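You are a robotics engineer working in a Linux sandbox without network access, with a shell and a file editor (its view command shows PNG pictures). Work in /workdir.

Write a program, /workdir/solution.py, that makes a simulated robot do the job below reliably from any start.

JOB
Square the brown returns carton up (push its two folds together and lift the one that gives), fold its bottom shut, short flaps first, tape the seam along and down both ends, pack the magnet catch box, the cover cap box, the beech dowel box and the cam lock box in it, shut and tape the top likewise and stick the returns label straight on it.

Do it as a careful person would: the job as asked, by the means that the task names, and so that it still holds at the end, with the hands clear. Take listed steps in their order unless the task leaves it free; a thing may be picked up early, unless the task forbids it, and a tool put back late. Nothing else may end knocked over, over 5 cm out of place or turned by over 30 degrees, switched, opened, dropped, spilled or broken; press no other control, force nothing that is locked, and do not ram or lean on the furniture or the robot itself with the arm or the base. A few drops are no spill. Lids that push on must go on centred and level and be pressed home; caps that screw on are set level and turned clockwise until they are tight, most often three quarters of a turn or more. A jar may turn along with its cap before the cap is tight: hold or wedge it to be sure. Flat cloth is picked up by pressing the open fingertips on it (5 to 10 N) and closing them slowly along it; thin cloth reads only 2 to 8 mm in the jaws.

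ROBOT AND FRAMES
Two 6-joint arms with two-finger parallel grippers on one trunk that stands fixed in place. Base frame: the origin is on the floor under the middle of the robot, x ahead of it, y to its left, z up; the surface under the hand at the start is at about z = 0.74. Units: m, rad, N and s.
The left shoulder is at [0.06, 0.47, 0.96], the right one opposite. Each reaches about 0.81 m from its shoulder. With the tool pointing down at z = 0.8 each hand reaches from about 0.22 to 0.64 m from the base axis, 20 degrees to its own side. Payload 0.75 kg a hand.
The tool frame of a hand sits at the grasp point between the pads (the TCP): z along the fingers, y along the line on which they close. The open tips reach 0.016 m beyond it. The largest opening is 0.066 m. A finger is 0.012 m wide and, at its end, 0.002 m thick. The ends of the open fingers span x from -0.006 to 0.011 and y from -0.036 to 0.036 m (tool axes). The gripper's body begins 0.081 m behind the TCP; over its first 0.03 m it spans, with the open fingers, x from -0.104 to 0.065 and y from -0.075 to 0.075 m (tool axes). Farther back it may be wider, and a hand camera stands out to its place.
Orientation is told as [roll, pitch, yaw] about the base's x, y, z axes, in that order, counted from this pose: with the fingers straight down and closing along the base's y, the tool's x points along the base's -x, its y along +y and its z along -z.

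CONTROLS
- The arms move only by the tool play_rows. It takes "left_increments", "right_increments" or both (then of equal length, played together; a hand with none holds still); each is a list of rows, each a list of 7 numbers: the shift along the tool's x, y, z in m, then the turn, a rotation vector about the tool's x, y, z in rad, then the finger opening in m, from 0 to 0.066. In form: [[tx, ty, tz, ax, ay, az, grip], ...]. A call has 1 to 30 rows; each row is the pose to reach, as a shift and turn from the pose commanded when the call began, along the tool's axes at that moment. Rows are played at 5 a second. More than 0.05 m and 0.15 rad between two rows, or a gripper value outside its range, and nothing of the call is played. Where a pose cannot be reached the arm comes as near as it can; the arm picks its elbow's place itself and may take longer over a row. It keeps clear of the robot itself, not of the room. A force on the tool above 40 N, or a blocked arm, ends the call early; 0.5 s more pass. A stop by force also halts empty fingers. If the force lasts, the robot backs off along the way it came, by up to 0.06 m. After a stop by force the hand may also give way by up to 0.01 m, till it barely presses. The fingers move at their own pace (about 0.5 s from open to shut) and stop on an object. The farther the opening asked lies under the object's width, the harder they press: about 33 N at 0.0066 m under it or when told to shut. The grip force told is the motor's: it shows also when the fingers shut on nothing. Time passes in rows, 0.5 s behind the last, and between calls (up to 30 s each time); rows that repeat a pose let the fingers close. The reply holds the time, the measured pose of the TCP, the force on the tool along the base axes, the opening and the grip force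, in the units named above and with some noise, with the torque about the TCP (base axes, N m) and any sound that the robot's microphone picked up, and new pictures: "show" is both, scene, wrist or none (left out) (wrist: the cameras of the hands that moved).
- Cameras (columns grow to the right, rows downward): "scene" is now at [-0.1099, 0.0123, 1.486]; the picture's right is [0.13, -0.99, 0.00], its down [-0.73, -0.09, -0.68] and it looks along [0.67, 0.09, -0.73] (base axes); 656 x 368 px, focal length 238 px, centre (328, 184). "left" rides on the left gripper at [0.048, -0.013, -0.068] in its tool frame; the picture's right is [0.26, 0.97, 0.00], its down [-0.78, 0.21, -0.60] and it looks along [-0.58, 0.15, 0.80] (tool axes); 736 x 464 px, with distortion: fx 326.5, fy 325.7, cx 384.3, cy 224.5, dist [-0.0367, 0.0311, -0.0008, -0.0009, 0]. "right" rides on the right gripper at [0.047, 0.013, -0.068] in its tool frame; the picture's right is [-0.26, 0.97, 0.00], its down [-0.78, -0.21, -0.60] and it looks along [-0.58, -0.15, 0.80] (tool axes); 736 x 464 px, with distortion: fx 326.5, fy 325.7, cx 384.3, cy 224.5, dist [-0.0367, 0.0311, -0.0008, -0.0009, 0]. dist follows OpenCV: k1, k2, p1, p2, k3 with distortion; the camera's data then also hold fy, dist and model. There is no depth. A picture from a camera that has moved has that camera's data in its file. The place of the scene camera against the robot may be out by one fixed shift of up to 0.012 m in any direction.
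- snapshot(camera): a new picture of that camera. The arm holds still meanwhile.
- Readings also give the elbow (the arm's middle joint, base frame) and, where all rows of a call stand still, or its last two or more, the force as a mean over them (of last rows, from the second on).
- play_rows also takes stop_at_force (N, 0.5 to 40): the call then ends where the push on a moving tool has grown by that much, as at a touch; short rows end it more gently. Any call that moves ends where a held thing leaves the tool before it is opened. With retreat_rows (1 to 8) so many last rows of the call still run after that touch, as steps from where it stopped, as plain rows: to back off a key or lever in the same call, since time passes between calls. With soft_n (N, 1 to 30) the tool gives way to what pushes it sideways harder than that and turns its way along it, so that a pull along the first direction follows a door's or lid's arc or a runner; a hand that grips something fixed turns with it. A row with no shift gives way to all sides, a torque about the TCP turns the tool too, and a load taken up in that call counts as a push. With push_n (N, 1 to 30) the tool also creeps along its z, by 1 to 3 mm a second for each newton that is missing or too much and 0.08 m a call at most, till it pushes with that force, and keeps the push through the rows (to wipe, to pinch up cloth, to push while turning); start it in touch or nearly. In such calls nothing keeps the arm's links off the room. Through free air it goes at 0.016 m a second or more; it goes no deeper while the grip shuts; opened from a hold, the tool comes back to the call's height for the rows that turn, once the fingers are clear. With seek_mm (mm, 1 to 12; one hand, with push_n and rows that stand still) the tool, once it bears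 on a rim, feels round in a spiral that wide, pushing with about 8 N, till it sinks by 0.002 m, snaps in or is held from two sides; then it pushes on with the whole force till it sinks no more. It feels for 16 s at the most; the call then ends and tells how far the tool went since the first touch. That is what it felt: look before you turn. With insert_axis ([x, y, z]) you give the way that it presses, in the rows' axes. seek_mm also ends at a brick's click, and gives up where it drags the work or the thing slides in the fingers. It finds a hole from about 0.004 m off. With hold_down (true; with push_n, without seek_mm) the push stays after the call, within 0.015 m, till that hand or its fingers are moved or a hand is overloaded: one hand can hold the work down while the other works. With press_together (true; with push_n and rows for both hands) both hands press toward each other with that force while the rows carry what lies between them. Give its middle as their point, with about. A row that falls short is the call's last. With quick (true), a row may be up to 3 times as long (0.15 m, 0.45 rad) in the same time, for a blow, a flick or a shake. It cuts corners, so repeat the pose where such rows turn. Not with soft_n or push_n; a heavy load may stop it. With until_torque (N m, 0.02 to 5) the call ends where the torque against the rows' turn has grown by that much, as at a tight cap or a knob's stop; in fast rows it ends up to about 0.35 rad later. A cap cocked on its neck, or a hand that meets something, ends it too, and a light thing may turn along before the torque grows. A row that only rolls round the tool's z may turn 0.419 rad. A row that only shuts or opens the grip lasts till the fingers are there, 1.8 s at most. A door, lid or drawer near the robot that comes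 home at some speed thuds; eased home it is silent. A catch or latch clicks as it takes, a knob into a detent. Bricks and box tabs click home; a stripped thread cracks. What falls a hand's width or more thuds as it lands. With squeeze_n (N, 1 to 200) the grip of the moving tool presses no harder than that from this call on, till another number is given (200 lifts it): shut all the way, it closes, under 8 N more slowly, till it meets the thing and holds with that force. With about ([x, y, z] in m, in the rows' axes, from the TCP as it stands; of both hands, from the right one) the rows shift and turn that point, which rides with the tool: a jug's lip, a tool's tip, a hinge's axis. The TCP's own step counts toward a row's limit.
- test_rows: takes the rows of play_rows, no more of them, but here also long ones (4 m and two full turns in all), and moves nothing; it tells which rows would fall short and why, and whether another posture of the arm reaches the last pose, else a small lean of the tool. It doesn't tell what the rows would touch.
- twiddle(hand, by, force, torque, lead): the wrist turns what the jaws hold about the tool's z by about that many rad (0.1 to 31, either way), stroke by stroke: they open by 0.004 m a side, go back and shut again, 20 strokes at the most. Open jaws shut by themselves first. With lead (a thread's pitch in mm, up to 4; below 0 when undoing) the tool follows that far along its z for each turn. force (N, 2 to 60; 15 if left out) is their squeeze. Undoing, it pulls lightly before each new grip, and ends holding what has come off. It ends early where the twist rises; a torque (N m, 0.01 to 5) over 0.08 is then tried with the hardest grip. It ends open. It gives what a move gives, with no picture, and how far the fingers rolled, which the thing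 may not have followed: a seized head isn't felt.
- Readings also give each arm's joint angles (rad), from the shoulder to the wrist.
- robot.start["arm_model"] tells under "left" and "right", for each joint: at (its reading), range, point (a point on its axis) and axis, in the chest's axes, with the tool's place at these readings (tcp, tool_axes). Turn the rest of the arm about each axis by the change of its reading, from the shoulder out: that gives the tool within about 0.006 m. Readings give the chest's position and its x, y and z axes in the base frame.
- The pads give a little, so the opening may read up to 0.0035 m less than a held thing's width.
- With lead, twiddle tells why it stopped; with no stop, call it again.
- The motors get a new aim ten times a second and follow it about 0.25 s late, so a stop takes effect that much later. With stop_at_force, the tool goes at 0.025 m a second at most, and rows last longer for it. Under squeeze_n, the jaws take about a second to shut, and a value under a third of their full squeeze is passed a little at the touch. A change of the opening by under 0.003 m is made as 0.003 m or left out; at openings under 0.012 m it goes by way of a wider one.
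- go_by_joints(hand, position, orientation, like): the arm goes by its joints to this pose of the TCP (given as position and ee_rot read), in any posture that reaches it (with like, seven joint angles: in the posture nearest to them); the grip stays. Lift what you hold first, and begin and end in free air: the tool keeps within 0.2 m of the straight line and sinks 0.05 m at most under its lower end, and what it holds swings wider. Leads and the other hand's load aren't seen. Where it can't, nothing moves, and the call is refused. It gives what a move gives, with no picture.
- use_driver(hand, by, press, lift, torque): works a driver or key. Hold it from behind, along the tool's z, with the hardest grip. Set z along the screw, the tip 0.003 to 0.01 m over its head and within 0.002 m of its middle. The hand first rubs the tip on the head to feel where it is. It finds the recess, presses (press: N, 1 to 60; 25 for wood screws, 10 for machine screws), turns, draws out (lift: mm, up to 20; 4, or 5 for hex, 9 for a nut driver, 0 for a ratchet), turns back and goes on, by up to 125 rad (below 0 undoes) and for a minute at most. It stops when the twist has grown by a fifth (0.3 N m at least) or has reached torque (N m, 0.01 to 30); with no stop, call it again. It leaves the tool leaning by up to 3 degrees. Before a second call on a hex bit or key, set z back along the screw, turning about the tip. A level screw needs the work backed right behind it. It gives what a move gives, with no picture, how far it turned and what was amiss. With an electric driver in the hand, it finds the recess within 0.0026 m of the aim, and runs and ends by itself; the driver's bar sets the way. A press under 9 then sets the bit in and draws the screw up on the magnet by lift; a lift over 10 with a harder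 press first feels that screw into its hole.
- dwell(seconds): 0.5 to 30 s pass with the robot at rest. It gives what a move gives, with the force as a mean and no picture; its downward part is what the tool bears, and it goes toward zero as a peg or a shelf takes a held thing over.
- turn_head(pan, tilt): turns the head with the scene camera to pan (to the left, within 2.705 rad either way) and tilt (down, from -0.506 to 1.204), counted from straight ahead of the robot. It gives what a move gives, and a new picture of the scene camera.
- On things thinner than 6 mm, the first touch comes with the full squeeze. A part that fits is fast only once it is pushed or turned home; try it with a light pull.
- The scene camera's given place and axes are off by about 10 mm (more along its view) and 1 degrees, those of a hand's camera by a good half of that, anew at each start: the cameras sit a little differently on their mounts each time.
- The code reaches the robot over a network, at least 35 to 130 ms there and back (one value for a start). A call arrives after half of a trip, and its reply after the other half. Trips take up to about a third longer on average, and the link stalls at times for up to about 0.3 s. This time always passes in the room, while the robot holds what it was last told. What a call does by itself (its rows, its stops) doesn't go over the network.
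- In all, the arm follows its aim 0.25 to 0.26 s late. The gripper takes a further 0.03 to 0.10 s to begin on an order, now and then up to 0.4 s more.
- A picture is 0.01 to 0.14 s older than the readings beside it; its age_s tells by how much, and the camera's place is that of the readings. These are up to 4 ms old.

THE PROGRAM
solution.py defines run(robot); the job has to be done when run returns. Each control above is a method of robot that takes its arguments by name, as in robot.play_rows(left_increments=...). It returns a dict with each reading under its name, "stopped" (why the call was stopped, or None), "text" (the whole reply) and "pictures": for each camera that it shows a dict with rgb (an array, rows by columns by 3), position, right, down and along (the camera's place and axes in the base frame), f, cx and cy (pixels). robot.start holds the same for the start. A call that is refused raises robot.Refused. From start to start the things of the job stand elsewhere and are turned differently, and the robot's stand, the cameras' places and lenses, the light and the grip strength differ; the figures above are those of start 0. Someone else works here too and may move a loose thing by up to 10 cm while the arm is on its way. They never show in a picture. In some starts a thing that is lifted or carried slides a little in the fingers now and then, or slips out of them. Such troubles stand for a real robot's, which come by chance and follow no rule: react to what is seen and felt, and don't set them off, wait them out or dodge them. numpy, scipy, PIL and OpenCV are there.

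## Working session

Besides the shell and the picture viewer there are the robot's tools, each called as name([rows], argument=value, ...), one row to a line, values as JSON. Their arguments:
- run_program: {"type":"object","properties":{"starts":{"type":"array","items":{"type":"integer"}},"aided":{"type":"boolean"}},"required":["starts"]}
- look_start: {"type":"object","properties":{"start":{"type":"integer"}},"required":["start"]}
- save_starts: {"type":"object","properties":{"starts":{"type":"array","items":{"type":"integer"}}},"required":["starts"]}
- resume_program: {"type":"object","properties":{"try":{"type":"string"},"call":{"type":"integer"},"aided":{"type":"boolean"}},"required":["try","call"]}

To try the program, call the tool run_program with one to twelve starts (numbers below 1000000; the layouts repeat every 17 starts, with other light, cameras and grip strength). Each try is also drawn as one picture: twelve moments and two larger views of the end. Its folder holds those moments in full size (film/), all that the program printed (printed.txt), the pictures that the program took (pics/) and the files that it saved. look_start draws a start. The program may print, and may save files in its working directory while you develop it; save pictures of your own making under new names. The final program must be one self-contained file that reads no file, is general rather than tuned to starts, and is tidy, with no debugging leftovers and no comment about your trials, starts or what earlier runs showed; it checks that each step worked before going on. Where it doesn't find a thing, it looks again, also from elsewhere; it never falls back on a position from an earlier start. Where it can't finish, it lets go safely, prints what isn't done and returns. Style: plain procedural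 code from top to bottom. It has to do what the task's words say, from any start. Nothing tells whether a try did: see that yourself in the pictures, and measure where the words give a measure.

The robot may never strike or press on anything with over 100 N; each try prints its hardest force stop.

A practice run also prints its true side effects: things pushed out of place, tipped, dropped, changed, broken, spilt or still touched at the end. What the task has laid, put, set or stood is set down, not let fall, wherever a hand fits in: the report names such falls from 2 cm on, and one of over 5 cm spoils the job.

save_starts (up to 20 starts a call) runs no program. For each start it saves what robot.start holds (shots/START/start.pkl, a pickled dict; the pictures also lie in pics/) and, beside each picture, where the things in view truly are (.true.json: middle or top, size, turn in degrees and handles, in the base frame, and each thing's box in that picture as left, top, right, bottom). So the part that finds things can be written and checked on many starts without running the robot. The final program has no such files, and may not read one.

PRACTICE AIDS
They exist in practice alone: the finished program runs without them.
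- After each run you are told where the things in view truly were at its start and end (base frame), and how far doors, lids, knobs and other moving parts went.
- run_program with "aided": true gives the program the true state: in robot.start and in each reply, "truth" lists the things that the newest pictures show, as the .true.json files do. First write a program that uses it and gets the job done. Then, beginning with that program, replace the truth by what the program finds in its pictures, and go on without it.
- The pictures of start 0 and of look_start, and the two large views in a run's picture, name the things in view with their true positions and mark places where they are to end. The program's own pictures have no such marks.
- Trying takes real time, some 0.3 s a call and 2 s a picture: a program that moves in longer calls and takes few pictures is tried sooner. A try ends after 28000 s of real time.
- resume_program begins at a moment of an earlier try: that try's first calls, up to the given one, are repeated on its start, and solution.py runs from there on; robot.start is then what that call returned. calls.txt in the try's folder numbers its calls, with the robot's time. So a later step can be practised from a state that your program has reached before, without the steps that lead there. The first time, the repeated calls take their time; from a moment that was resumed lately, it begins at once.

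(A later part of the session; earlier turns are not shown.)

```bash
cd /workdir && cat src/c_room.py
```

```text
# ---------------------------------------------------------------- room to move

def block(frame, low, high):
    """A box between two corners given in a frame."""
    low, high = np.asarray(low, float), np.asarray(high, float)
    return inverse(frame @ pose((low + high) / 2)), np.abs(high - low) / 2


def corners(low, high, count=2):
    return np.stack(np.meshgrid(*np.linspace(low, high, count).T, indexing="ij"), -1).reshape(-1, 3)


def skin(low, high, spacing=0.03):
    """Points on the faces of a box, no farther apart than the spacing."""
    points = np.stack(np.meshgrid(*(np.linspace(a, b, 1 + math.ceil((b - a) / spacing - 0.01)) for a, b in zip(low, high))), -1)
    return points[np.any((points == low) | (points == high), axis=-1)]


def bounds(frame, points):
    return block(frame, points.min(axis=0), points.max(axis=0))


def distance(points, blocks):
    """From the nearest of the points to the blocks, up to a tenth of a metre; negative inside."""
    low, high, nearest = points.min(axis=0), points.max(axis=0), 0.1
    for frame, half in blocks:
        if np.max(np.abs(put(frame, (low + high) / 2)) - np.abs(frame[:3, :3]) @ (high - low) / 2 - half) < nearest:
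            beyond = np.abs(frame[:3, :3] @ points.T + frame[:3, 3:]) - half[:, None]
            nearest = min(nearest, np.min(np.sqrt(np.sum(np.maximum(beyond, 0) ** 2, axis=0)) + np.minimum(beyond.max(axis=0), 0)))
    return nearest


# The rail, the motor, the wrist and the two cameras, in the tool's frame.
HAND_PARTS = [((-0.022, -0.075, -0.105), (0.022, 0.075, -0.081)), ((-0.03, -0.03, -0.14), (0.03, 0.03, -0.105)),
              ((-0.03, -0.03, -0.23), (0.03, 0.03, -0.14)), ((-0.104, -0.025, -0.145), (-0.03, 0.025, -0.105)),
              ((0.03, -0.03, -0.095), (0.065, 0.03, -0.07))]
HAND_POINTS = np.concatenate([skin(*part) for part in HAND_PARTS])
BONE_PARTS, BONE_GIRTH = np.repeat(np.linspace(0, 1, 7), 6)[:, None], np.tile(0.035 * np.r_[np.eye(3), -np.eye(3)], (7, 1))
PLATFORM = block(np.eye(4), (-1.0, -2.0, 0.0), (0.195, 2.0, 0.81))
FURNITURE = [PLATFORM, block(np.eye(4), (0.0, -2.0, 0.0), (2.0, 2.0, TABLE)), block(np.eye(4), (-1.0, -0.2, 0.0), (-0.04, 0.2, 2.0))]


def finger_points(opening):
    """Points round the fingers, which grow wider and thicker toward the hand."""
    levels = ((TIP, 0.006, 0.002), (-0.002, 0.012, 0.01), (-0.02, 0.017, 0.018), (-0.038, 0.022, 0.026),
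              (-0.055, 0.027, 0.033), (-0.07, 0.027, 0.033))
    return np.array([(x, side * (opening / 2 + y), z) for z, wide, thick in levels for side in (1, -1)
                     for x, y in ((-wide, 0), (-wide, thick), (0, thick), (wide, thick), (wide, 0))])


def arm_points(arm, q):
    """Points round the hand's body and the forearm, without the fingers."""
    joints, _, T = chain(arm, q + arm.error[:6])
    return np.concatenate([put(T, HAND_POINTS), joints[2] + BONE_PARTS * (joints[3] - joints[2]) + BONE_GIRTH])


def hand_blocks(T):
    return [block(T, low, high) for low, high in HAND_PARTS]


def things(*besides):
    return [each for name, blocks in JOB.blocks.items() if name not in besides for each in blocks]


def obstacles(*besides):
    return FURNITURE + things(*besides)


def room_for(points, poses):
    """How well points of the carton keep clear of other things at all the poses, as a merit."""
    return distance(np.concatenate([put(T, points) for T in poses]), [PLATFORM] + things("carton")) / 0.015


def merit(arm, poses, blocks, to_beat=-1.0, load=NO_LOAD):
    """How well the arm can pass through the poses, from 1 (with ease) to under 0 (not at all), and its first posture."""
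    choices, best = [postures(arm, T) for T in poses], (-math.inf, [None])
    for way in range(2 * all(choices)):
        path = np.array([each[way] for each in choices])
        if np.abs(np.diff(path, axis=0)).max(initial=0) < 1.2:
            ease = min(1.0, (leeway(path) - 0.03) / 0.3, (np.abs(path[:, 4] + arm.error[4]).min() - 0.08) / 0.25)
            best = max(best, (ease, path), key=lambda each: each[0])
    score, path = best
    if score > to_beat and any(other is arm and np.abs(path[0] - q).max() < 0.1 for other, q in JOB.dead_ends):
        score = -math.inf
    if score > to_beat:
        score = min(score, (MOST_BURDEN - max(burden(arm, q, load) for q in path[np.argsort(path[:, 1])[-3:]])) / 0.8)
    if score > to_beat:
        points = np.concatenate([arm_points(arm, q) for q in path])
        score = min(score, (distance(points, blocks) - 0.003) / 0.025)
        if score > to_beat and distance(points, [PLATFORM]) < 0.06:
            as_read = np.concatenate([put(chain(arm, q)[2], HAND_POINTS) for q in path])
            score = min(score, (distance(as_read, [PLATFORM]) - 0.02) / 0.02)
    return score, path[0]


def best_plan(arm, plans, blocks, enough=0.85):
    """The merit, the plan (a list of poses) and the first posture of the best of the plans. Early ones are preferred."""
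    best = (-math.inf, None, None)
    for plan in plans:
        to_beat = best[0] + 0.1 * (best[0] > 0)
        score, posture = merit(arm, plan, blocks, max(to_beat, 0))
        if score > to_beat:
            best = (score, plan, posture)
        if best[0] > enough:
            break
    return best


def choose(arm, plans, blocks, what):
    score, plan, posture = best_plan(arm, plans, blocks)
    log("   choose", arm.name, what, round(score, 2), [p is plan for p in plans].index(True) if plan else None)  #D
    if score <= 0:
        raise Trouble(f"the {arm.name} arm finds no way to {what}")
    return plan, posture


def raised(T, height):
    return shift(z=height) @ T


def arm_blocks(arm):
    """Blocks round an arm's hand, its forearm and what it holds."""
    joints, axes, T = chain(arm, arm.q + arm.error[:6])
    along = unit(joints[3] - joints[2])
    forearm = pose(joints[2], np.column_stack([np.cross(axes[2], along), axes[2], along]))
    blocks = hand_blocks(T) + [block(forearm, (-0.035, -0.035, 0), (0.035, 0.035, FOREARM))]
    return blocks + ([bounds(T, arm.held)] if len(arm.held) else [])


def clearance(arm, q, blocks):
    reaching = put(tool_at(arm, q), np.r_[finger_points(max(arm.grip, arm.width)), arm.held])
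    return distance(np.r_[arm_points(arm, q), reaching], blocks)


def ways_out(arm, q):
    """A posture, and postures that have the tool higher or farther back."""
    T = tool_at(arm, q)
    inward = unit((arm.shoulder - T[:3, 3]) * (1, 1, 0))
    found = [posture_near(arm, pose(up * Z + back * inward) @ T @ shift(z=-behind), q)
             for up, back, behind in ((0.06, 0, 0), (0, 0, 0.07), (0.13, 0.02, 0), (0.07, 0, 0.07), (0.2, 0.06, 0))]
    found += [q + np.r_[change, 0, 0, 0] for change in ((0, -0.25, 0), (0, -0.5, 0), (0, -0.8, 0), (0, -0.55, 0.25),
                                                        (0.25, -0.45, 0), (-0.25, -0.45, 0), (0, -0.3, -0.4))]
    return [q] + [each for each in found if each is not None and leeway(each) > 0.03]


def route(arm, goal):
    """The shortest list of postures that leads to the goal clear of everything."""
    blocks, start, known = obstacles() + arm_blocks(RIGHT if arm is LEFT else LEFT), arm.q, {}
    ends = [(clearance(arm, q, blocks), q) for q in (start, goal)]

    def spare(first, last):
        """The least clearance on a leg, beyond what is wanted there. Narrow places are looked at more closely."""
        leg = id(first), id(last)
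        path, k = [] if leg in known else joint_path([first, last], 0.025), 0
        while k < len(path):
            room = clearance(arm, path[k], blocks)
            wanted = min(0.03, *(end_room + 0.06 * np.abs(path[k] - end).max() for end_room, end in ends))
            known[leg] = min(known.get(leg, math.inf), room - wanted)
            k += max(1, int(room / 0.017))
        return known[leg]

    outs, ins = ways_out(arm, start), ways_out(arm, goal)
    ways = [[start, first, last, goal] for first in outs for last in ins]
    best = (-math.inf, None)
    for way in sorted(ways, key=lambda way: np.linalg.norm(np.diff(way, axis=0) * (2, 2, 1.5, 1, 1, 0.5), axis=1).sum()):
        least = min(spare(*way[:2]), spare(*way[2:]))
        if least > best[0]:
            best = max(best, (min(least, spare(*way[1:3])), way), key=lambda each: each[0])
        if best[0] > -0.003:
            break
    stops = [q for before, q in zip(best[1], best[1][1:]) if q is not before]
    if len(stops) > 1 or best[0] < -0.003: log("    route", len(stops), round(best[0], 3), np.round([e[0] for e in ends], 3))  #D
    if best[0] < -0.018:
        JOB.dead_ends.append((arm, goal))
        raise Trouble(f"the {arm.name} arm finds no free way")
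    return stops


def swing(arm, T, posture=None):
    """Goes to a pose through free air."""
    q = best_posture(arm, [T])[1] if posture is None else posture
    if q is None or leeway(q) < 0:
        raise Trouble(f"the {arm.name} arm cannot reach {T[:3, 3].round(3)}")
    follow(arm, route(arm, q))


def parked(arm):
    return fingers((0.27, 0.42 * arm.side, 1.06), -20 * arm.side, 20)


def park(*arms):
    """Takes the arms out of the scene camera's view."""
    for arm in arms:
        if np.linalg.norm(twist_of(inverse(parked(arm)) @ arm.goal)) > 0.02:
            swing(arm, parked(arm))
            go_by_joints(arm, arm.aim)


def best_place(preferred, tests):
    """The merit and the place on the table near a preferred one at which the worst of the tests comes out best."""
    moves = [(x, y, turn) for x in np.arange(-4, 5) * 0.015 for y in np.arange(-7, 8) * 0.02 for turn in range(-21, 22, 7)]
    costs = np.linalg.norm(np.multiply(moves, (5.0, 3.0, 0.018)), axis=1)
    best, tests = (-0.5, -math.inf, None), list(tests)
    for cost, (x, y, turn) in sorted(zip(costs, moves)):
        place, score = shift(x, y) @ preferred @ spin(Z, turn), 0.5
        if score - cost <= best[0]:
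            break
        for test in tests:
            score = min(score, test(place))
            if score <= max(0, best[0] + cost):
                tests.insert(0, tests.pop(tests.index(test)))
                break
        else:
            best = (score - cost, score, place)
    return best[1:]
```

```bash
cd /workdir && cat src/a_core.py
```

```text
"""Squares up, packs, tapes and labels the returns carton with two arms.

Poses are 4 x 4 matrices in the base frame; lengths are in metres and angles in degrees, joint angles in radians.
"""
import math
from contextlib import suppress
from types import SimpleNamespace

import cv2
import numpy as np
from scipy.ndimage import map_coordinates
from scipy.optimize import linear_sum_assignment
from scipy.spatial.transform import Rotation

X, Y, Z = np.eye(3)
TABLE = 0.74


class Trouble(Exception):
    """A step could not be done."""


class Lost(Trouble):
    """A thing is not where it was last seen, or has left the fingers."""


# ---------------------------------------------------------------- geometry

def vec(*values):
    return np.array(values, float)


def unit(v):
    return np.asarray(v, float) / np.linalg.norm(v)


def pose(position, axes=np.eye(3)):
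    T = np.eye(4)
    T[:3, :3], T[:3, 3] = axes, position
    return T


def shift(x=0.0, y=0.0, z=0.0):
    return pose((x, y, z))


def spin(axis, degrees):
    return pose((0, 0, 0), cv2.Rodrigues(unit(axis) * math.radians(degrees))[0])


def nudge(twist):
    """The pose of a shift and a rotation vector, given as six numbers."""
    return pose(twist[:3], cv2.Rodrigues(np.array(twist[3:6], float))[0])


def twist_of(T):
    return np.r_[T[:3, 3], Rotation.from_matrix(T[:3, :3]).as_rotvec()]


def inverse(T):
    return pose(-T[:3, :3].T @ T[:3, 3], T[:3, :3].T)


def put(T, points):
    return np.asarray(points, float) @ T[:3, :3].T + T[:3, 3]


def blend(A, B, part):
    return A @ nudge(twist_of(inverse(A) @ B) * part)


def on_table(x, y, yaw):
    return shift(x, y, TABLE) @ spin(Z, yaw)


def yaw_of(T):
    return math.degrees(math.atan2(T[1, 0], T[0, 0]))


def wrap(degrees, period=360.0):
    return (degrees + period / 2) % period - period / 2


def solve(misfit, sizes, tolerance, rounds=1, guess=0.0):
    """The unknowns, of about these sizes, that make the misfits least, and the weights of that finding.

    Misfits well over the tolerance count little.
    """
    x = np.zeros(len(sizes)) + np.divide(guess, sizes)
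    for _ in range(rounds):
        here = misfit(x * sizes)
        slope = np.column_stack([(misfit((x + step) * sizes) - here) / 1e-3 for step in 1e-3 * np.eye(len(x))])
        change = np.zeros(len(x))
        for ease in (4, 2, 1, 1, 1, 1):
            trust = 1 / (1 + ((here + slope @ change) / (ease * tolerance)) ** 2)
            weights = slope.T @ (slope * trust[:, None]) + np.eye(len(x))
            change = -np.linalg.solve(weights, slope.T @ (trust * here) + x)
        x += change
    return x * sizes, weights / np.outer(sizes, sizes)


# ---------------------------------------------------------------- the arms

UPPER_ARM = vec(0.0595, 0.0, 0.3)
FOREARM, HAND, TIP = 0.3, 0.2, 0.016
OPEN = 0.066
JOINT_LOW = vec(-3.054, -1.815, 0.035, -3.054, -1.832, -3.054)
JOINT_HIGH = vec(3.054, 1.221, 3.106, 3.054, 2.199, 3.054)
STIFFNESS = vec(155.0, 115.0, 220.0, 85.0, 85.0, 11.5)
DOWN = spin(Y, 180)
NO_LOAD = (0.0, np.zeros(3))

# Under a greater torque than this the shoulder does not rise from rest.
MOST_BURDEN = 10.9


def new_arm(name, side):
    return SimpleNamespace(name=name, side=side, shoulder=vec(0.06, 0.47 * side, 0.96), error=np.zeros(15),
                           grip=OPEN, push=np.zeros(3), load=NO_LOAD, drag=np.zeros(6), trim=np.zeros(6),
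                           holds=None, held=np.zeros((0, 3)), point=np.zeros(3))


LEFT, RIGHT = new_arm("left", 1), new_arm("right", -1)
ARMS = (LEFT, RIGHT)
JOB = SimpleNamespace(robot=None, blocks={}, heard="", gun=None, label=None, label_laid=False,
                      boxes={}, packed=[], board_moved=np.zeros(3), dead_ends=[])


def chain(arm, q):
    """A point on each joint's axis, the axes, and the tool's pose as the motors would read it at joint angles q."""
    R, p = np.eye(3), arm.shoulder
    points, axes = [], []
    for joint, link in enumerate((0 * Z, UPPER_ARM, FOREARM * Z, 0 * Z, 0 * Z, HAND * Z)):
        axis = Y if joint in (1, 2, 4) else -arm.side * Z
        points.append(p)
        axes.append(R @ axis)
        R = R @ cv2.Rodrigues(axis * q[joint])[0]
        p = p + R @ link
    return np.array(points), np.array(axes), pose(p, R)


def tool_at(arm, q, error=None):
    """Where the tool truly is at readings q. The error holds six joint offsets, a shoulder shift and a camera twist."""
    error = arm.error if error is None else error
    return pose(error[6:9]) @ chain(arm, q + error[:6])[2]


def postures(arm, T):
    """The readings, for both ways of bending the wrist, at which the tool truly has pose T."""
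    wrist = T[:3, 3] - HAND * T[:3, 2] - arm.shoulder - arm.error[6:9]
    upper, crook = np.linalg.norm(UPPER_ARM), math.atan2(UPPER_ARM[0], UPPER_ARM[2])
    cosine = (wrist @ wrist - upper ** 2 - FOREARM ** 2) / (2 * upper * FOREARM)
    if abs(cosine) > 1:
        return []
    waist, bend = math.atan2(wrist[1], wrist[0]), math.acos(cosine)
    lean = (math.atan2(math.hypot(wrist[0], wrist[1]), wrist[2])
            - math.atan2(FOREARM * math.sin(bend), upper + FOREARM * math.cos(bend)))
    M = (cv2.Rodrigues(Z * waist)[0] @ cv2.Rodrigues(Y * (lean + bend))[0]).T @ T[:3, :3]
    found = []
    for way in (1, -1):
        roll, twirl = math.atan2(way * M[1, 2], way * M[0, 2]), math.atan2(way * M[2, 1], -way * M[2, 0])
        pitch = way * math.acos(np.clip(M[2, 2], -1, 1))
        found.append(vec(-arm.side * waist, lean - crook, bend + crook, -arm.side * roll, pitch, -arm.side * twirl)
                     - arm.error[:6])
    return found


def leeway(q):
    """How far the joints are from their limits and the elbow from being stretched."""
    return min(np.min(q - JOINT_LOW), np.min(JOINT_HIGH - q), np.min(q[..., 2]) - 0.35)


def posture_near(arm, T, near):
    found = postures(arm, T)
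    return min(found, key=lambda q: np.abs(q - near).sum()) if found else None


def best_posture(arm, poses):
    """The leeway and the first posture of the best way to pass through the poses without flipping the wrist."""
    best = (-math.inf, None)
    for first in postures(arm, poses[0]):
        q, room = first, leeway(first)
        for T in poses[1:]:
            following = posture_near(arm, T, q)
            if following is None or np.abs(following - q).max() > 2.0:
                room = -math.inf
                break
            q, room = following, min(room, leeway(following))
        if min(room, 0.3) > min(best[0], 0.3):
            best = (room, first)
    return best


def burden(arm, q, load=NO_LOAD):
    """The torque on the shoulder from the weight of the arm and of a load, which is a mass and its place in the hand."""
    (shoulder, _, elbow, wrist, *_), axes, T = chain(arm, q)
    masses = ((0.8, 0.2 * shoulder + 0.8 * elbow), (0.8, 0.4 * elbow + 0.6 * wrist), (0.75, wrist + 0.07 * T[:3, 2]),
              (0.1, put(T, (-0.08, 0, -0.125))), (load[0], put(T, load[1])))
    return 9.8 * np.cross(axes[1], Z) @ sum(mass * (point - shoulder) for mass, point in masses)


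def lag(arm, q):
    """By how much the command has to lead readings q against gravity, joint friction and the wanted push."""
    (points, axes, T), weight = chain(arm, q), burden(arm, q)

    def torque(force, point):
        return np.sum(axes * np.cross(point - points, force), axis=1)

    sag = vec(0, -0.0035 - 0.00275 * weight, -0.0055, 0, 0, 0)
    effort = torque(arm.push, put(T, arm.point)) + torque(9.8 * arm.load[0] * Z, put(T, arm.load[1]))
    friction = vec(0.003, 0.0075 + 0.0017 * abs(weight + effort[1]), 0.0085, 0.004, 0.0045, 0.004)
    return sag + 0.9 * friction * arm.drag + effort / STIFFNESS + arm.trim


def take(reply):
    """Notes the readings of a reply."""
    for arm in ARMS:
        arm.q = np.delete(np.array(reply[arm.name + "_joint angles"], float), 2)
        arm.pose = tool_at(arm, arm.q)
        arm.force = np.array(reply[arm.name + "_force"], float)
        arm.torque = np.array(reply[arm.name + "_torque"], float)  #D
        arm.width = reply[arm.name + "_gripper_width"]
    return reply


def relax(arm):
    """Takes the tool's pose for its goal."""
    arm.trim, arm.drag, arm.push = np.zeros(6), np.zeros(6), np.zeros(3)
    arm.aim, arm.goal = arm.q, arm.pose


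def rest_where_it_is(arm):
    """After a stop the robot commands the pose that the arm has."""
    relax(arm)
    arm.sent = chain(arm, arm.q + lag(arm, arm.q))[2]


def commands_for(arm, poses, push):
    """The commanded poses that bring the tool through the poses, while its push changes evenly to the given one."""
    commands, first_push = [], arm.push
    for count, T in enumerate(poses, 1):
        q = posture_near(arm, T, arm.aim)
        if q is None or leeway(q) < 0 or np.abs(q - arm.aim).max() > 1.0:
            raise Trouble(f"the {arm.name} arm cannot reach {T[:3, 3].round(3)}")
        arm.drag = np.clip(arm.drag + (q - arm.aim) / 0.0015, -1, 1)
        arm.trim = arm.trim * np.exp(-np.abs(q - arm.aim).max() / 0.3)
        arm.push = first_push + (push - first_push) * count / len(poses)
        arm.aim, arm.goal = q, T
        commands.append(chain(arm, q + lag(arm, q))[2])
    return commands


def send(arms, tracks, **options):
    """Plays one list of commanded poses for each arm, with rows put in where a step is too long."""
    rows, last = [], [arm.sent for arm in arms]
    for row in zip(*tracks):
        steps = [twist_of(inverse(A) @ B) for A, B in zip(last, row)]
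        parts = max(int(max(np.linalg.norm(s[:3]) / 0.048, np.linalg.norm(s[3:]) / 0.145)) + 1 for s in steps)
        rows += [[blend(A, B, k / parts) for A, B in zip(last, row)] for k in range(1, parts + 1)]
        last = row
    for first in range(0, len(rows), 30):
        batch = rows[first:first + 30]
        increments = {arm.name + "_increments": [[*map(float, twist_of(inverse(arm.sent) @ row[k])), float(arm.grip)]
                                                 for row in batch] for k, arm in enumerate(arms)}
        try:
            reply = take(JOB.robot.play_rows(**increments, **options))
        except JOB.robot.Refused as why:
            raise Trouble(f"a move is refused: {why}") from why
        for arm, T in zip(arms, batch[-1]):
            arm.sent = T
        JOB.heard += reply["text"].partition("heard:")[2].partition("\n")[0]
        trace(arms, reply)  #D
        if reply["stopped"] or "out of reach" in reply["text"]:
            for arm in arms:
                rest_where_it_is(arm)
            raise (Lost if "left the tool" in reply["text"] else Trouble)(reply["stopped"] or "a pose is out of reach")


def glide(*legs, speed=0.12, **options):
    """Moves the arms together. Each leg is (arm, poses) or (arm, poses, push), with equally many poses."""
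    arms = [leg[0] for leg in legs]
    tracks, last = [[] for _ in legs], [arm.goal for arm in arms]
    for row in zip(*(leg[1] for leg in legs)):
        steps = [twist_of(inverse(A) @ B) for A, B in zip(last, row)]
        length = max(max(np.linalg.norm(s[:3]), 0.2 * np.linalg.norm(s[3:])) for s in steps)
        parts = max(1, math.ceil(length / (0.2 * speed) - 0.01))
        for track, A, B in zip(tracks, last, row):
            track += [blend(A, B, k / parts) for k in range(1, parts + 1)]
        last = row
    pushes = [leg[2] if len(leg) > 2 else leg[0].push for leg in legs]
    send(arms, [commands_for(*each) for each in zip(arms, tracks, pushes)], **options)


def move(arm, *poses, speed=0.12, push=None, **options):
    glide((arm, poses, arm.push if push is None else push), speed=speed, **options)


def set_grip(arm, opening, **options):
    arm.grip = opening
    send([arm], [[arm.sent]], **options)


def miss(arm):
    """From the tool's goal to where it is."""
    return arm.pose[:3, 3] - arm.goal[:3, 3]


def settle(*arms, within=0.002):
    """Trims the commands of arms in free air until their tools are at their goals."""
    for _ in range(3):
        off = [arm for arm in arms if np.linalg.norm(miss(arm)) > within or np.abs(arm.aim - arm.q).max() > 0.012]
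        if not off:
            return
        for arm in off:
            wanting = arm.aim - arm.q
            arm.drag = np.where(np.abs(wanting) > 0.0012, np.sign(wanting), arm.drag)
            arm.trim = arm.trim + np.where(np.abs(wanting) > 0.0012, 0.6 * wanting, 0)
        glide(*((arm, [arm.goal]) for arm in off))


def give_way(arm, way):
    """Moves the tool's goal, along a way, to where the tool is."""
    arm.goal = pose(unit(way) * (miss(arm) @ unit(way))) @ arm.goal


def feel(*legs):
    """Moves each arm, given with a step, on by such steps until something holds it back. That is then its goal.

    Friction alone may keep an arm two steps behind, but does not make the force grow.
    """
    free, least = legs, {arm.name: math.inf for arm, _ in legs}
    for _ in range(16):
        glide(*((arm, [pose(step) @ arm.goal]) for arm, step in free))
        still_free = []
        for arm, step in free:
            behind, force = -miss(arm) @ step / (step @ step), -arm.force @ unit(step)
            least[arm.name] = min(least[arm.name], force)
            if behind < 1.2 or (behind < 3.2 and force < least[arm.name] + 4.5):
                still_free.append((arm, step))
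        free = still_free
        if not free:
            for arm, step in legs:
                give_way(arm, step)
            return
    raise Trouble("the fingers feel nothing where they should")


def joint_path(stops, step):
    """Postures by way of the stops. The two roll joints stand still while the wrist is nearly straight."""
    way = [stops[0]]
    for start, goal in zip(stops, stops[1:]):
        bent = 0.3 * (np.abs(goal - start)[3:].max() > 0.01)
        first, last = (np.r_[q[:4], math.copysign(max(abs(q[4]), bent), q[4]), q[5]] for q in (start, goal))
        way.append(first)
        if first[4] * last[4] < 0:
            crossing = [first + (last - first) * (first[4] - bend) / (first[4] - last[4])
                        for bend in np.sign(first[4]) * vec(0.3, -0.3)]
            way += [np.where(np.isin(range(6), (3, 5)), np.mean(crossing, axis=0), q) for q in crossing]
        way += [last, goal]
    return np.concatenate([np.linspace(A, B, 2 + int(np.abs(B - A).max() / step))[1:] for A, B in zip(way, way[1:])])


def follow(arm, stops):
    """Goes by way of postures, which may flip the wrist. Waits at each so as not to cut the corner, and ends slowly.

    A heavy thing is carried gently, most of all while the fingers point down and it can pivot between them.
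    """
    arm.trim, arm.push, commands = np.zeros(6), np.zeros(3), []
    for stop in stops:
        commands += commands[-1:]
        path = joint_path([arm.aim, stop], 0.015)
        tools, last = [chain(arm, q)[2] for q in path], chain(arm, arm.aim)[2]
        for k, q in enumerate(path):
            following = min(k + 1, len(path) - 1)
            step = twist_of(inverse(last) @ tools[following])
            pace = max(np.linalg.norm(step[:3]) / 0.045, np.linalg.norm(step[3:]) / 0.135, np.abs(path[following] - arm.aim).max() / 0.18)
            gentle = 1 - arm.load[0] * (2 + 1.5 * abs(tools[k][2, 2]))
            if following == k or pace > min(gentle, 0.35 + 2 * np.abs(stops[-1] - q).max()):
                arm.drag = np.clip(arm.drag + (q - arm.aim) / 0.0015, -1, 1)
                arm.aim, last = q, tools[k]
                commands.append(chain(arm, q + lag(arm, q))[2])
    arm.goal = tool_at(arm, arm.aim)
    send([arm], [commands])
    if np.abs(arm.q - arm.aim).max() > 0.25:
        log("    WRONG BRANCH", arm.q.round(2), arm.aim.round(2))  #D
        go_by_joints(arm, arm.aim)
    log("    ARRIVE %.1f" % (1000 * np.linalg.norm(miss(arm)))) if np.linalg.norm(miss(arm)) > 0.008 else None  #D
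    if np.linalg.norm(miss(arm)) > 0.02:
        raise Trouble(f"something holds the {arm.name} arm back")


def go_by_joints(arm, q):
    """Lets the robot find its own way to a posture, after which the commanded pose is known exactly."""
    command = chain(arm, q + lag(arm, q))[2]
    angles = Rotation.from_matrix(command[:3, :3] @ DOWN[:3, :3].T).as_euler("xyz")
    try:
        reply = take(JOB.robot.go_by_joints(hand=arm.name, position=command[:3, 3].tolist(), orientation=angles.tolist(),
                                            like=np.insert(q, 2, 0.0).tolist()))
    except JOB.robot.Refused:
        reply = {"stopped": "refused"}
    arm.aim, arm.goal, arm.sent = q, tool_at(arm, q), command
    if reply["stopped"]:
        rest_where_it_is(arm)
        raise Trouble(f"the {arm.name} arm did not get to {command[:3, 3].round(3)}")


def fingers(tips, heading, lean, roll=0.0):
    """The pose with the fingertips at a place, leaning from straight down toward a heading.

    With no roll the fingers are side by side and the small camera is under them.
    """
    return pose(tips) @ spin(Z, heading) @ spin(Y, -lean) @ DOWN @ spin(Z, roll) @ shift(z=-TIP)
```

```bash
cd /workdir && cat src/j_job.py
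```

```text
# ---------------------------------------------------------------- places for the work

TURNING, SEALING, PACKING = on_table(0.385, -0.06, 100), on_table(0.38, -0.05, 135), on_table(0.365, -0.01, 133)


def footing(roll):
    """The test that the carton stands clear of other things, and well back from the table's edge."""
    points = carton_points(roll)
    return lambda stand: min(room_for(points, [stand]), (stand[0, 3] - JOB.edge - 0.065) / 0.025)


def turning_test(first_roll, last_roll):
    return lambda stand: plan_turn(stand, first_roll, stand, last_roll)[0]


def sliding_test(roll, other=None):
    """The test that the carton can be slid to another stand, or else swivelled a little."""
    return lambda stand: plan_slide(stand, either(other, stand @ spin(Z, 12)), roll)[0]


def taping_tests(roll):
    return [footing(roll)] + [lambda stand, plan=plan: plan(rim(stand, roll))[0] for plan in (plan_end_hold, plan_side_hold, plan_taping)]


def sealing_tests(roll):
    return taping_tests(roll) + [lambda stand: plan_short_folds(rim(stand, roll))[0],
                                 lambda stand: plan_long_folds(rim(stand, roll), -30 * (roll == UPRIGHT))[0]]


def labelling_tests():
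    return [footing(UPRIGHT), lambda stand: max(labelling_merit(roll, stand) for roll in (90, -90))]


def packing_tests():
    """With its flaps spread the carton is awkward to swivel, so it is packed at about the heading at which it is shut."""
    return ([lambda stand: (32 - abs(wrap(yaw_of(stand) - yaw_of(SEALING)))) / 20,
             footing(UPRIGHT), lambda stand: plan_spreading(rim(stand, UPRIGHT))[0]]
            + [lambda stand, slot=slot: plan_packing(stand, slot)[0] for slot in SLOTS[len(JOB.packed):]]
            + [lambda stand, name=name: plan_picking(name, stand)[0] for name in BOX_INKS if name not in JOB.packed]
            + [lambda stand, side=side: plan_closing_up(stand, side)[0] for side in (1, -1)])


def ways_aside():
    """The edges and lengths by which the board can be pushed to the left, onto free table, and back again."""
    view, edges, found = find_board(), board_edges(), []
    eye = view.camera[:3, 3]
    for edge, opposite in zip(edges, edges[2:] + edges[:2]):
        for length in (0.07, 0.055, 0.035) * int(edge[1, 0] > 0.4):
            ahead = put(edge, corners((0.21, -0.1, 0), (0.2 + length, 0.1, 0), 12)[::12])
            free = (sample(hue(view), project(view, ahead)) < 0.2) | (first_hit(eye, ahead - eye, robot_blocks()[1:]) < 1)
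            move_by = pose(length * edge[:3, 0])
            imagine_board(move_by)
            back = plan_board_shove(move_by @ opposite, length)[0] > 0.1 or length < 0.04
            imagine_board(inverse(move_by))
            if free.mean() > 0.85 and ahead[:, 0].min() > JOB.edge and back and plan_board_shove(edge, length)[0] > 0.05:
                found.append((edge, length))
                break
    return found


def place_for(preferred, tests, what):
    """The best place for the carton. The board is pushed aside for a while if that makes a poor place a good deal better."""
    def score_after(way):
        move_by = pose(way[1] * way[0][:3, 0])
        imagine_board(move_by)
        better = best_place(preferred, tests)[0]
        imagine_board(inverse(move_by))
        log("   PLACE", what, "%.2f" % score, "aside", fmt(move_by[:2, 3], 1000, 0), "%.2f" % better)  #D
        return better, way

    score, place = best_place(preferred, tests)
    if score < 0.28 and np.linalg.norm(JOB.board_moved) < 0.02:
        better, way = max(map(score_after, ways_aside()), key=lambda each: each[0], default=(-1, None))
        if better > max(score, 0) + 0.1:
            shove_board(*way)
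            score, place = best_place(preferred, tests)
    log("   PLACE", what, "%.2f" % score, "" if place is None else "(%.3f %.3f %.0f)" % (*place[:2, 3], yaw_of(place)))  #D
    if place is None:
        raise Trouble(f"there is no room to {what}")
    return place


def bring_nearer(goal):
    """Slides the carton to a place, or part of the way."""
    direct = plan_slide(JOB.stand, goal, JOB.roll)[0]
    if direct < 0.1:
        legs = [lambda stand: plan_slide(JOB.stand, stand, JOB.roll)[0], sliding_test(JOB.roll, goal)]
        score, halfway = best_place(blend(JOB.stand, goal, 0.5), [footing(JOB.roll)] + legs)
        if score > max(direct, 0):
            slide_carton(halfway)
        elif direct <= 0:
            return shove_carton(goal)
    slide_carton(goal)


def make_ready(preferred, tests, what, enough=0.15):
    """Brings the carton to where it passes the tests, unless it does so where it stands."""
    for _ in range(4):
        score = min(test(JOB.stand) for test in tests)
        log("   ready", what, "%.2f" % score)  #D
        if score > enough:
            return
        goal = place_for(preferred, tests, what)
        if score > 0 and min(test(goal) for test in tests) < score + 0.1:
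            return
        bring_nearer(goal)


# ---------------------------------------------------------------- the job

def look_round():
    """Finds all the things, so as to keep clear of them."""
    find_board()
    survey_boxes(list(BOX_INKS), JOB.board[:3, 3])
    park(LEFT)
    find_label()
    find_gun()
    JOB.gun_home = JOB.gun
    park(RIGHT)


def make_room():
    """Makes sure, while the table is still clear, that there will be a place to pack the carton."""
    JOB.skew, JOB.flaps = 0.0, np.zeros((2, 4))
    place_for(PACKING, packing_tests(), "pack the carton")


def put_board_back():
    for _ in range(4):
        if np.linalg.norm(JOB.board_moved) < 0.018:
            return
        find_board()
        edge = min(board_edges(), key=lambda edge: edge[:3, 0] @ JOB.board_moved)
        shove_board(edge, -edge[:3, 0] @ JOB.board_moved)
    raise Trouble("the board does not go back to its place")


def lying_flat():
    """The flat carton's pose, with room for the fingers at its folds; None if it does not lie flat."""
    flat = see_flat()
    for enough in (0.15, 0.02, 0.02):
        if flat is None or plan_breaking(flat)[0] > enough:
            break
        tests = [lambda goal: room_for(FLAT_POINTS, [goal]) + 0.5, lambda goal: plan_breaking(goal)[0],
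                 lambda goal: plan_dragging(flat, goal)[0]]
        drag_flat(flat, place_for(flat, tests, "get at the carton's folds"))
        flat = see_flat()
    return flat


def square_up():
    flat = lying_flat()
    if flat is not None:
        JOB.skew, JOB.flaps = 0.0, np.zeros((2, 4))
        JOB.blocks.pop("carton", None)
        tests = [footing(LYING), lambda stand: plan_opening(flat, stand @ spin(Z, -90))[0], turning_test(LYING, UPSIDE_DOWN)]
        goal = place_for(blend(flat @ spin(Z, 90), TURNING, 0.7), tests, "open the carton") @ spin(Z, -90)
        note_carton(flat @ spin(Z, 90), LYING)
        del JOB.blocks["carton"]
        open_past_square(break_open(flat), goal, SQUARING)
        park(LEFT, RIGHT)
    see_carton(others=[(LYING, skew) for skew in (-20, -40, -60)])
    if abs(JOB.skew) > 8:
        raise Trouble("the carton does not stay square")


def turn_over(roll, *later_tests):
    """Gives the carton a quarter turn, to a place that suits what comes later."""
    first = JOB.roll
    if first != roll % 360:
        make_ready(TURNING, [footing(first), turning_test(first, roll)], "turn the carton")
        tests = [footing(roll), lambda goal: plan_turn(JOB.stand, first, goal, roll)[0], *later_tests]
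        turn_carton(place_for(TURNING, tests, "turn the carton"), roll)


def turn_upside_down():
    turn_over(UPSIDE_DOWN, sliding_test(UPSIDE_DOWN))


def fold_shut():
    """The long flaps do not go down unless the short ones have stayed level."""
    tests, points = sealing_tests(JOB.roll), carton_points(JOB.roll)
    if JOB.packed:
        tests.append(lambda stand: distance(put(stand, points), board_blocks(pose(-JOB.board_moved) @ JOB.board)) / 0.015 + 0.5)
    for _ in range(3):
        make_ready(SEALING, tests, "shut the carton")
        if upper_flaps()[LONG].max() < 20:
            fold_short_flaps()
        fold_long_flaps()
        if upper_flaps()[LONG].min() > 30:
            return
    raise Trouble("the long flaps do not fold down")


def tape_shut():
    make_ready(SEALING, taping_tests(JOB.roll)[1:], "tape the carton", 0.02)
    tape_seam()


def turn_on_side():
    turn_over(270, turning_test(270, 360), sliding_test(UPRIGHT))


def turn_upright():
    turn_over(360, sliding_test(UPRIGHT))


def open_top():
    make_ready(PACKING, packing_tests(), "pack the carton")
    spread_long_flaps()
    if upper_flaps()[LONG].max() > -15:
        raise Trouble("the long flaps do not stay spread")


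def pack_boxes():
    survey_boxes([name for name in BOX_INKS if name not in JOB.packed], JOB.board[:3, 3])
    for name in BOX_INKS:
        if name not in JOB.packed:
            slot = SLOTS[len(JOB.packed)]
            if min(plan_picking(name, JOB.stand)[0], plan_packing(JOB.stand, slot)[0]) <= 0:
                make_ready(PACKING, packing_tests(), "pack the carton")
            pack_box(name, slot)


def stick_label():
    if not JOB.label_laid:
        if not RIGHT.holds:
            find_label()
            make_ready(SEALING, labelling_tests(), "label the carton", 0.02)
            take_label()
        lay_label()


STEPS = [(calibrate, "finding the carton"), (look_round, "finding the other things"),
         (make_room, "making room"), (square_up, "squaring the carton up"),
         (turn_upside_down, "turning it upside down"), (fold_shut, "folding the bottom shut"),
         (tape_shut, "taping the bottom"), (tidy_gun, "laying the tape gun down"),
         (turn_on_side, "turning it on its side"), (turn_upright, "turning it upright"),
         (open_top, "opening the top"), (pack_boxes, "packing the boxes"), (close_up_boxes, "pushing the boxes together"),
         (fold_shut, "folding the top shut"), (tape_shut, "taping the top"), (tidy_gun, "putting the tape gun back"),
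         (stick_label, "sticking the label on"),
         (press_label, "pressing the label down"), (put_board_back, "putting the board back")]


def back_off():
    """Draws the hands back from whatever they touch, puts a box or the gun back, and parks the arms."""
    for arm in ARMS:
        relax(arm)
        if arm.holds != "label" and arm.width < 0.01:
            empty_hand(arm)
    with suppress(Trouble):
        glide(*((arm, [arm.goal] * 2) for arm in ARMS))
    for arm in ARMS:
        with suppress(Trouble):
            move(arm, raised(arm.goal @ shift(z=-0.02), 0.01), raised(arm.goal @ shift(z=-0.04), 0.05), speed=0.05)
    for arm, put_back in ((LEFT, put_box_back), (RIGHT, put_gun_back)):
        for rise in (0.05, 0.08, 0.0):
            try:
                if arm.holds not in (None, "label"):
                    put_back()
                park(arm)
                break
            except Lost:
                empty_hand(arm)
            except Trouble:
                with suppress(Trouble):
                    move(arm, raised(arm.goal, rise), speed=0.05) if rise else go_by_joints(arm, best_posture(arm, [parked(arm)])[1])
        if arm.holds not in (None, "label"):
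            raise Trouble(f"the {arm.holds} cannot be set down")


def persist(step):
    """Tries a step up to four times, each time from parked arms and with a new look at the carton."""
    JOB.dead_ends = []
    for tries_left in (3, 2, 1, 0):
        try:
            if tries_left < 3 and "carton" in JOB.blocks:
                see_carton(12)
            return step()
        except Trouble as why:
            log("   TROUBLE", why)  #D
            back_off()
            if not tries_left:
                raise


def run(robot):
    steps = list(STEPS)
    try:
        begin(robot)
        while steps:
            persist(steps[0][0])
            steps.pop(0)
    except Trouble as why:
        print(f"Stopped, as {why}. Not done: {', '.join(what for _, what in steps)}.")
        with suppress(Trouble):
            if RIGHT.holds == "label":
                put_label_back()
            park(LEFT, RIGHT)
            put_board_back()
```

```bash
cd /workdir && cat src/i_label.py
```

```text
# ---------------------------------------------------------------- the label

# The label's frame lies at its middle, with x from the end that hangs over the feeder's edge to the other end.
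LABEL, LABEL_HEIGHT = vec(0.057, 0.038), 0.075
FEEDER_LOW, FEEDER_HIGH = vec(-0.034, -0.06, -LABEL_HEIGHT), vec(0.086, 0.06, 0)


def spot_label(view, centre, half):
    """Likely poses of the label, to a centimetre, by its white paper on the dark feeder."""
    light, bright, found = whiteness(view), cv2.GaussianBlur(view.rgb, (0, 0), 0.7).max(axis=-1), []
    for level in np.percentile(light, 99) * vec(0.4, 0.55, 0.7):
        parts = [((light > level) & (light > 0.72 * bright), within(LABEL - 0.003)), (light < level, within(LABEL + 0.002, 0.012)),
                 (bright < level, lambda u, v: within(LABEL + 0.002, 0.016)(u, v) & (u > -0.02))]
        found = max(found, spot(view, parts, centre, half, TABLE + LABEL_HEIGHT, 0.003, range(-75, 76, 3), 3),
                    key=lambda each: each[0][0] if each else 0)
    log("    label spot", [round(float(f[0]), 2) for f in found])  #D
    return [label for score, label in found if score > 0.75]


def sight_label(view, label, sizes=(0.01, 0.01, 0.002, 0.003, 0.003, 0.1), least=0.6):
    found, share = fit_rigid(view, whiteness(view), label, rectangle(-LABEL, LABEL), sizes, 0.006, 20)
    log("    label", fmt(twist_of(inverse(label) @ found), 1000), "%.2f" % share)  #D
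    return found if share > least else None


def find_label():
    JOB.label = find(RIGHT, "label", spot_label, sight_label, 0 * X, JOB.label)
    JOB.blocks["feeder"] = [block(JOB.label, FEEDER_LOW, FEEDER_HIGH), block(JOB.label, (*-LABEL, -0.01), (*LABEL, 0))]


# The fingertips pinch the label this far from its middle. Held so, it hangs down from them at about this angle.
PINCH, DROOP = vec(0.013 - LABEL[0], 0, 0), 41


def pinch(label, roll, height=0.0):
    """The hand at the end of a label that lies with its far edge where it belongs, the end lifted by a height."""
    span = LABEL[0] - PINCH[0]
    return label @ fingers(PINCH + (span - math.sqrt(span ** 2 - height ** 2), 0, height), 0, 62, roll)


def label_place(stand=None):
    """The label's place, lengthwise on the near long flap."""
    return rim(stand, UPRIGHT) @ shift(0.005, 0.03, TOP + 0.001)


def plan_laying(roll, stand=None):
    label = label_place(stand)
    return merit(RIGHT, [raised(pinch(label, roll, 0.065), 0.03), pinch(label, roll)], obstacles("carton"))


def way_to_label(roll):
    hold = pinch(JOB.label, roll)
    return [JOB.label @ shift(-0.04, 0, 0.012) @ inverse(JOB.label) @ hold, hold, pinch(JOB.label, roll, 0.075)]


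def labelling_merit(roll, stand):
    """How well the right hand, rolled one way or the other, can take the label and lay it on the shut carton."""
    carton = block(stand, (-END, -WIDTH / 2 - CARD, 0), (END, WIDTH / 2 + CARD, LONG_WALL + 2 * CARD))
    return min(plan_laying(roll, stand)[0], merit(RIGHT, way_to_label(roll), obstacles("feeder", "carton") + [carton])[0])


def take_label():
    """Pinches the end that hangs over the feeder's edge, and peels the label off."""
    roll = max((90, -90), key=lambda roll: labelling_merit(roll, JOB.stand))
    plan, posture = choose(RIGHT, [way_to_label(roll)], obstacles("feeder"), "the label")
    JOB.label_roll, RIGHT.grip = roll, 0.024
    swing(RIGHT, plan[0], posture)
    JOB.label = close_in(RIGHT, JOB.label, inverse(JOB.label) @ plan[1],
                         lambda view, label: sight_label(view, label, (0.004, 0.004, 0.002, 0.003, 0.003, 0.03), 0.55),
                         [inverse(JOB.label) @ plan[0]])
    set_grip(RIGHT, 0.0)
    RIGHT.holds = "label"
    move(RIGHT, *(pinch(JOB.label, roll, height) for height in (0.02, 0.05, 0.075)), speed=0.03)
    move(RIGHT, raised(RIGHT.goal, 0.06), speed=0.06)
    RIGHT.held = put(hanging_label(), corners((*-LABEL, -0.005), (*LABEL, 0.005)))


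def put_label_back():
    """Lays the held label back on the feeder."""
    way = [pinch(JOB.label, JOB.label_roll, height) for height in (0.065, 0.04, 0.02, 0.0)]
    swing(RIGHT, raised(way[0], 0.03), best_posture(RIGHT, way)[1])
    move(RIGHT, *way, speed=0.03)
    set_grip(RIGHT, 0.012)
    empty_hand(RIGHT)
    move(RIGHT, pose(-0.04 * JOB.label[:3, 0]) @ RIGHT.goal, speed=0.03)


def hanging_label():
    """The pose of the held label in the right hand's frame."""
    return inverse(pinch(np.eye(4), JOB.label_roll, 0.065)) @ pose(PINCH + (0.024, 0, 0.065)) @ spin(Y, DROOP) @ pose(-PINCH)


def label_slip(view):
    """How the held label has slid and turned between the fingers, as a pose in its own frame."""
    tips = RIGHT.pose @ hanging_label() @ pose(PINCH)
    fits = [fit_rigid(view, whiteness(view), tips @ spin(Z, turn), rectangle(-LABEL - PINCH[:2], LABEL - PINCH[:2]),
                      (0.005, 0.005, 0.003, 0.03, 0.15, 0.1), 0.012, 20) for turn in (0, 10, -10, 20, -20)]
    seen, share = max(fits, key=lambda each: each[1] + 0.05 * (each is fits[0]))
    log("    hanging", fmt(twist_of(inverse(tips) @ seen), 1000), "%.2f" % share)  #D
    if share < 0.35 and spot_label(look(), JOB.label[:2, 3], 0.12):
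        empty_hand(RIGHT)
        raise Lost("the label has stayed on the feeder")
    x, y, *_, turn = twist_of(inverse(tips) @ seen) * (share > 0.35)
    return pose(PINCH) @ nudge((x, y, 0, 0, 0, turn)) @ pose(-PINCH)


def dab(arm, place, force):
    move(arm, raised(place, 0.006), speed=0.06)
    move(arm, *[place] * 3, push=-force * Z)
    move(arm, raised(place, 0.008), push=0 * Z)


def plan_dabs(arm, label, places):
    """The fingertips side by side over the first of some places along the label, and then on each of them."""
    stops = [(places[0], 0, 0.09)] + [(x, 0, 0) for x in places]
    return choose(arm, [[label @ fingers(stop, 90 + 90 * arm.side, lean, roll) @ shift(-0.006 * math.cos(math.radians(roll)))
                         for stop in stops] for lean in (12, 20, 30) for roll in (180, 0, 168, 192)],
                  obstacles("carton"), "the label")


def lay_label():
    """Sets the label's far edge down and lowers the rest. The left hand holds it while the right one lets go."""
    see_carton()
    label, roll = label_place(), JOB.label_roll
    score, posture = plan_laying(roll)
    log("   laying", round(score, 2))  #D
    if score <= 0:
        raise Trouble("the right arm finds no way to lay the label")
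    swing(RIGHT, raised(pinch(label, roll, 0.065), 0.03), posture)
    plan, posture = plan_dabs(LEFT, label, (0.045, 0.03, 0.015))
    LEFT.grip = 0.04
    swing(LEFT, plan[0], posture)
    check_carton_stayed()
    move(RIGHT, raised(pinch(label, roll, 0.065), 0.012), speed=0.04)
    settle(RIGHT)
    aim = label @ inverse(label_slip(look(LEFT)))
    move(RIGHT, raised(pinch(aim, roll, 0.065), 0.012), speed=0.04)
    settle(RIGHT)
    move(RIGHT, *(pinch(aim, roll, height) for height in (0.065, 0.055, 0.045, 0.035, 0.025, 0.015, 0.008)), speed=0.03)
    peek("laid", LEFT); log(true("returns label"))  #D
    empty_hand(RIGHT)
    JOB.label_laid = True
    for place in plan[1:]:
        dab(LEFT, place, 5)
    move(LEFT, *[plan[-1]] * 4, push=-8 * Z)
    set_grip(RIGHT, 0.008)
    move(RIGHT, pose(-0.03 * label[:3, 0]) @ RIGHT.goal, speed=0.02)
    peek("left", LEFT); log(true("returns label"))  #D
    move(RIGHT, pose(0.05 * Z - 0.02 * label[:3, 0]) @ RIGHT.goal)
    let_up()
    park(LEFT)


def see_label_on_carton():
    """The label's pose, seen from the hand over it."""
    view = look(RIGHT)
    for label in [label_place()] + [label_place() @ shift(x, y) for x in (-0.01, 0.01) for y in (-0.01, 0.01)]:
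        found = sight_label(view, label, least=0.5)
        if found is not None:
            return found
    return None


def press_label():
    """Presses the label down all along, from where it sticks to its loose end."""
    places = np.linspace(0.052, -0.052, 11)
    plan, posture = plan_dabs(RIGHT, label_place(), places)
    RIGHT.grip = 0.04
    swing(RIGHT, plan[0], posture)
    check_carton_stayed()
    label = either(see_label_on_carton(), label_place())
    off = shift(*(label - label_place())[:2, 3])
    for place in plan[1:]:
        dab(RIGHT, off @ place, 5)
    move(RIGHT, raised(RIGHT.goal, 0.06), plan[0])
    label = see_label_on_carton()
    log("   LABEL", None if label is None else fmt(twist_of(inverse(label_place()) @ label), 1000), true("returns label"))  #D
    park(RIGHT)
    if label is None or abs(wrap(yaw_of(label) - yaw_of(JOB.stand))) > 6:
        raise Trouble("the label is not seen to sit straight on the carton")
```

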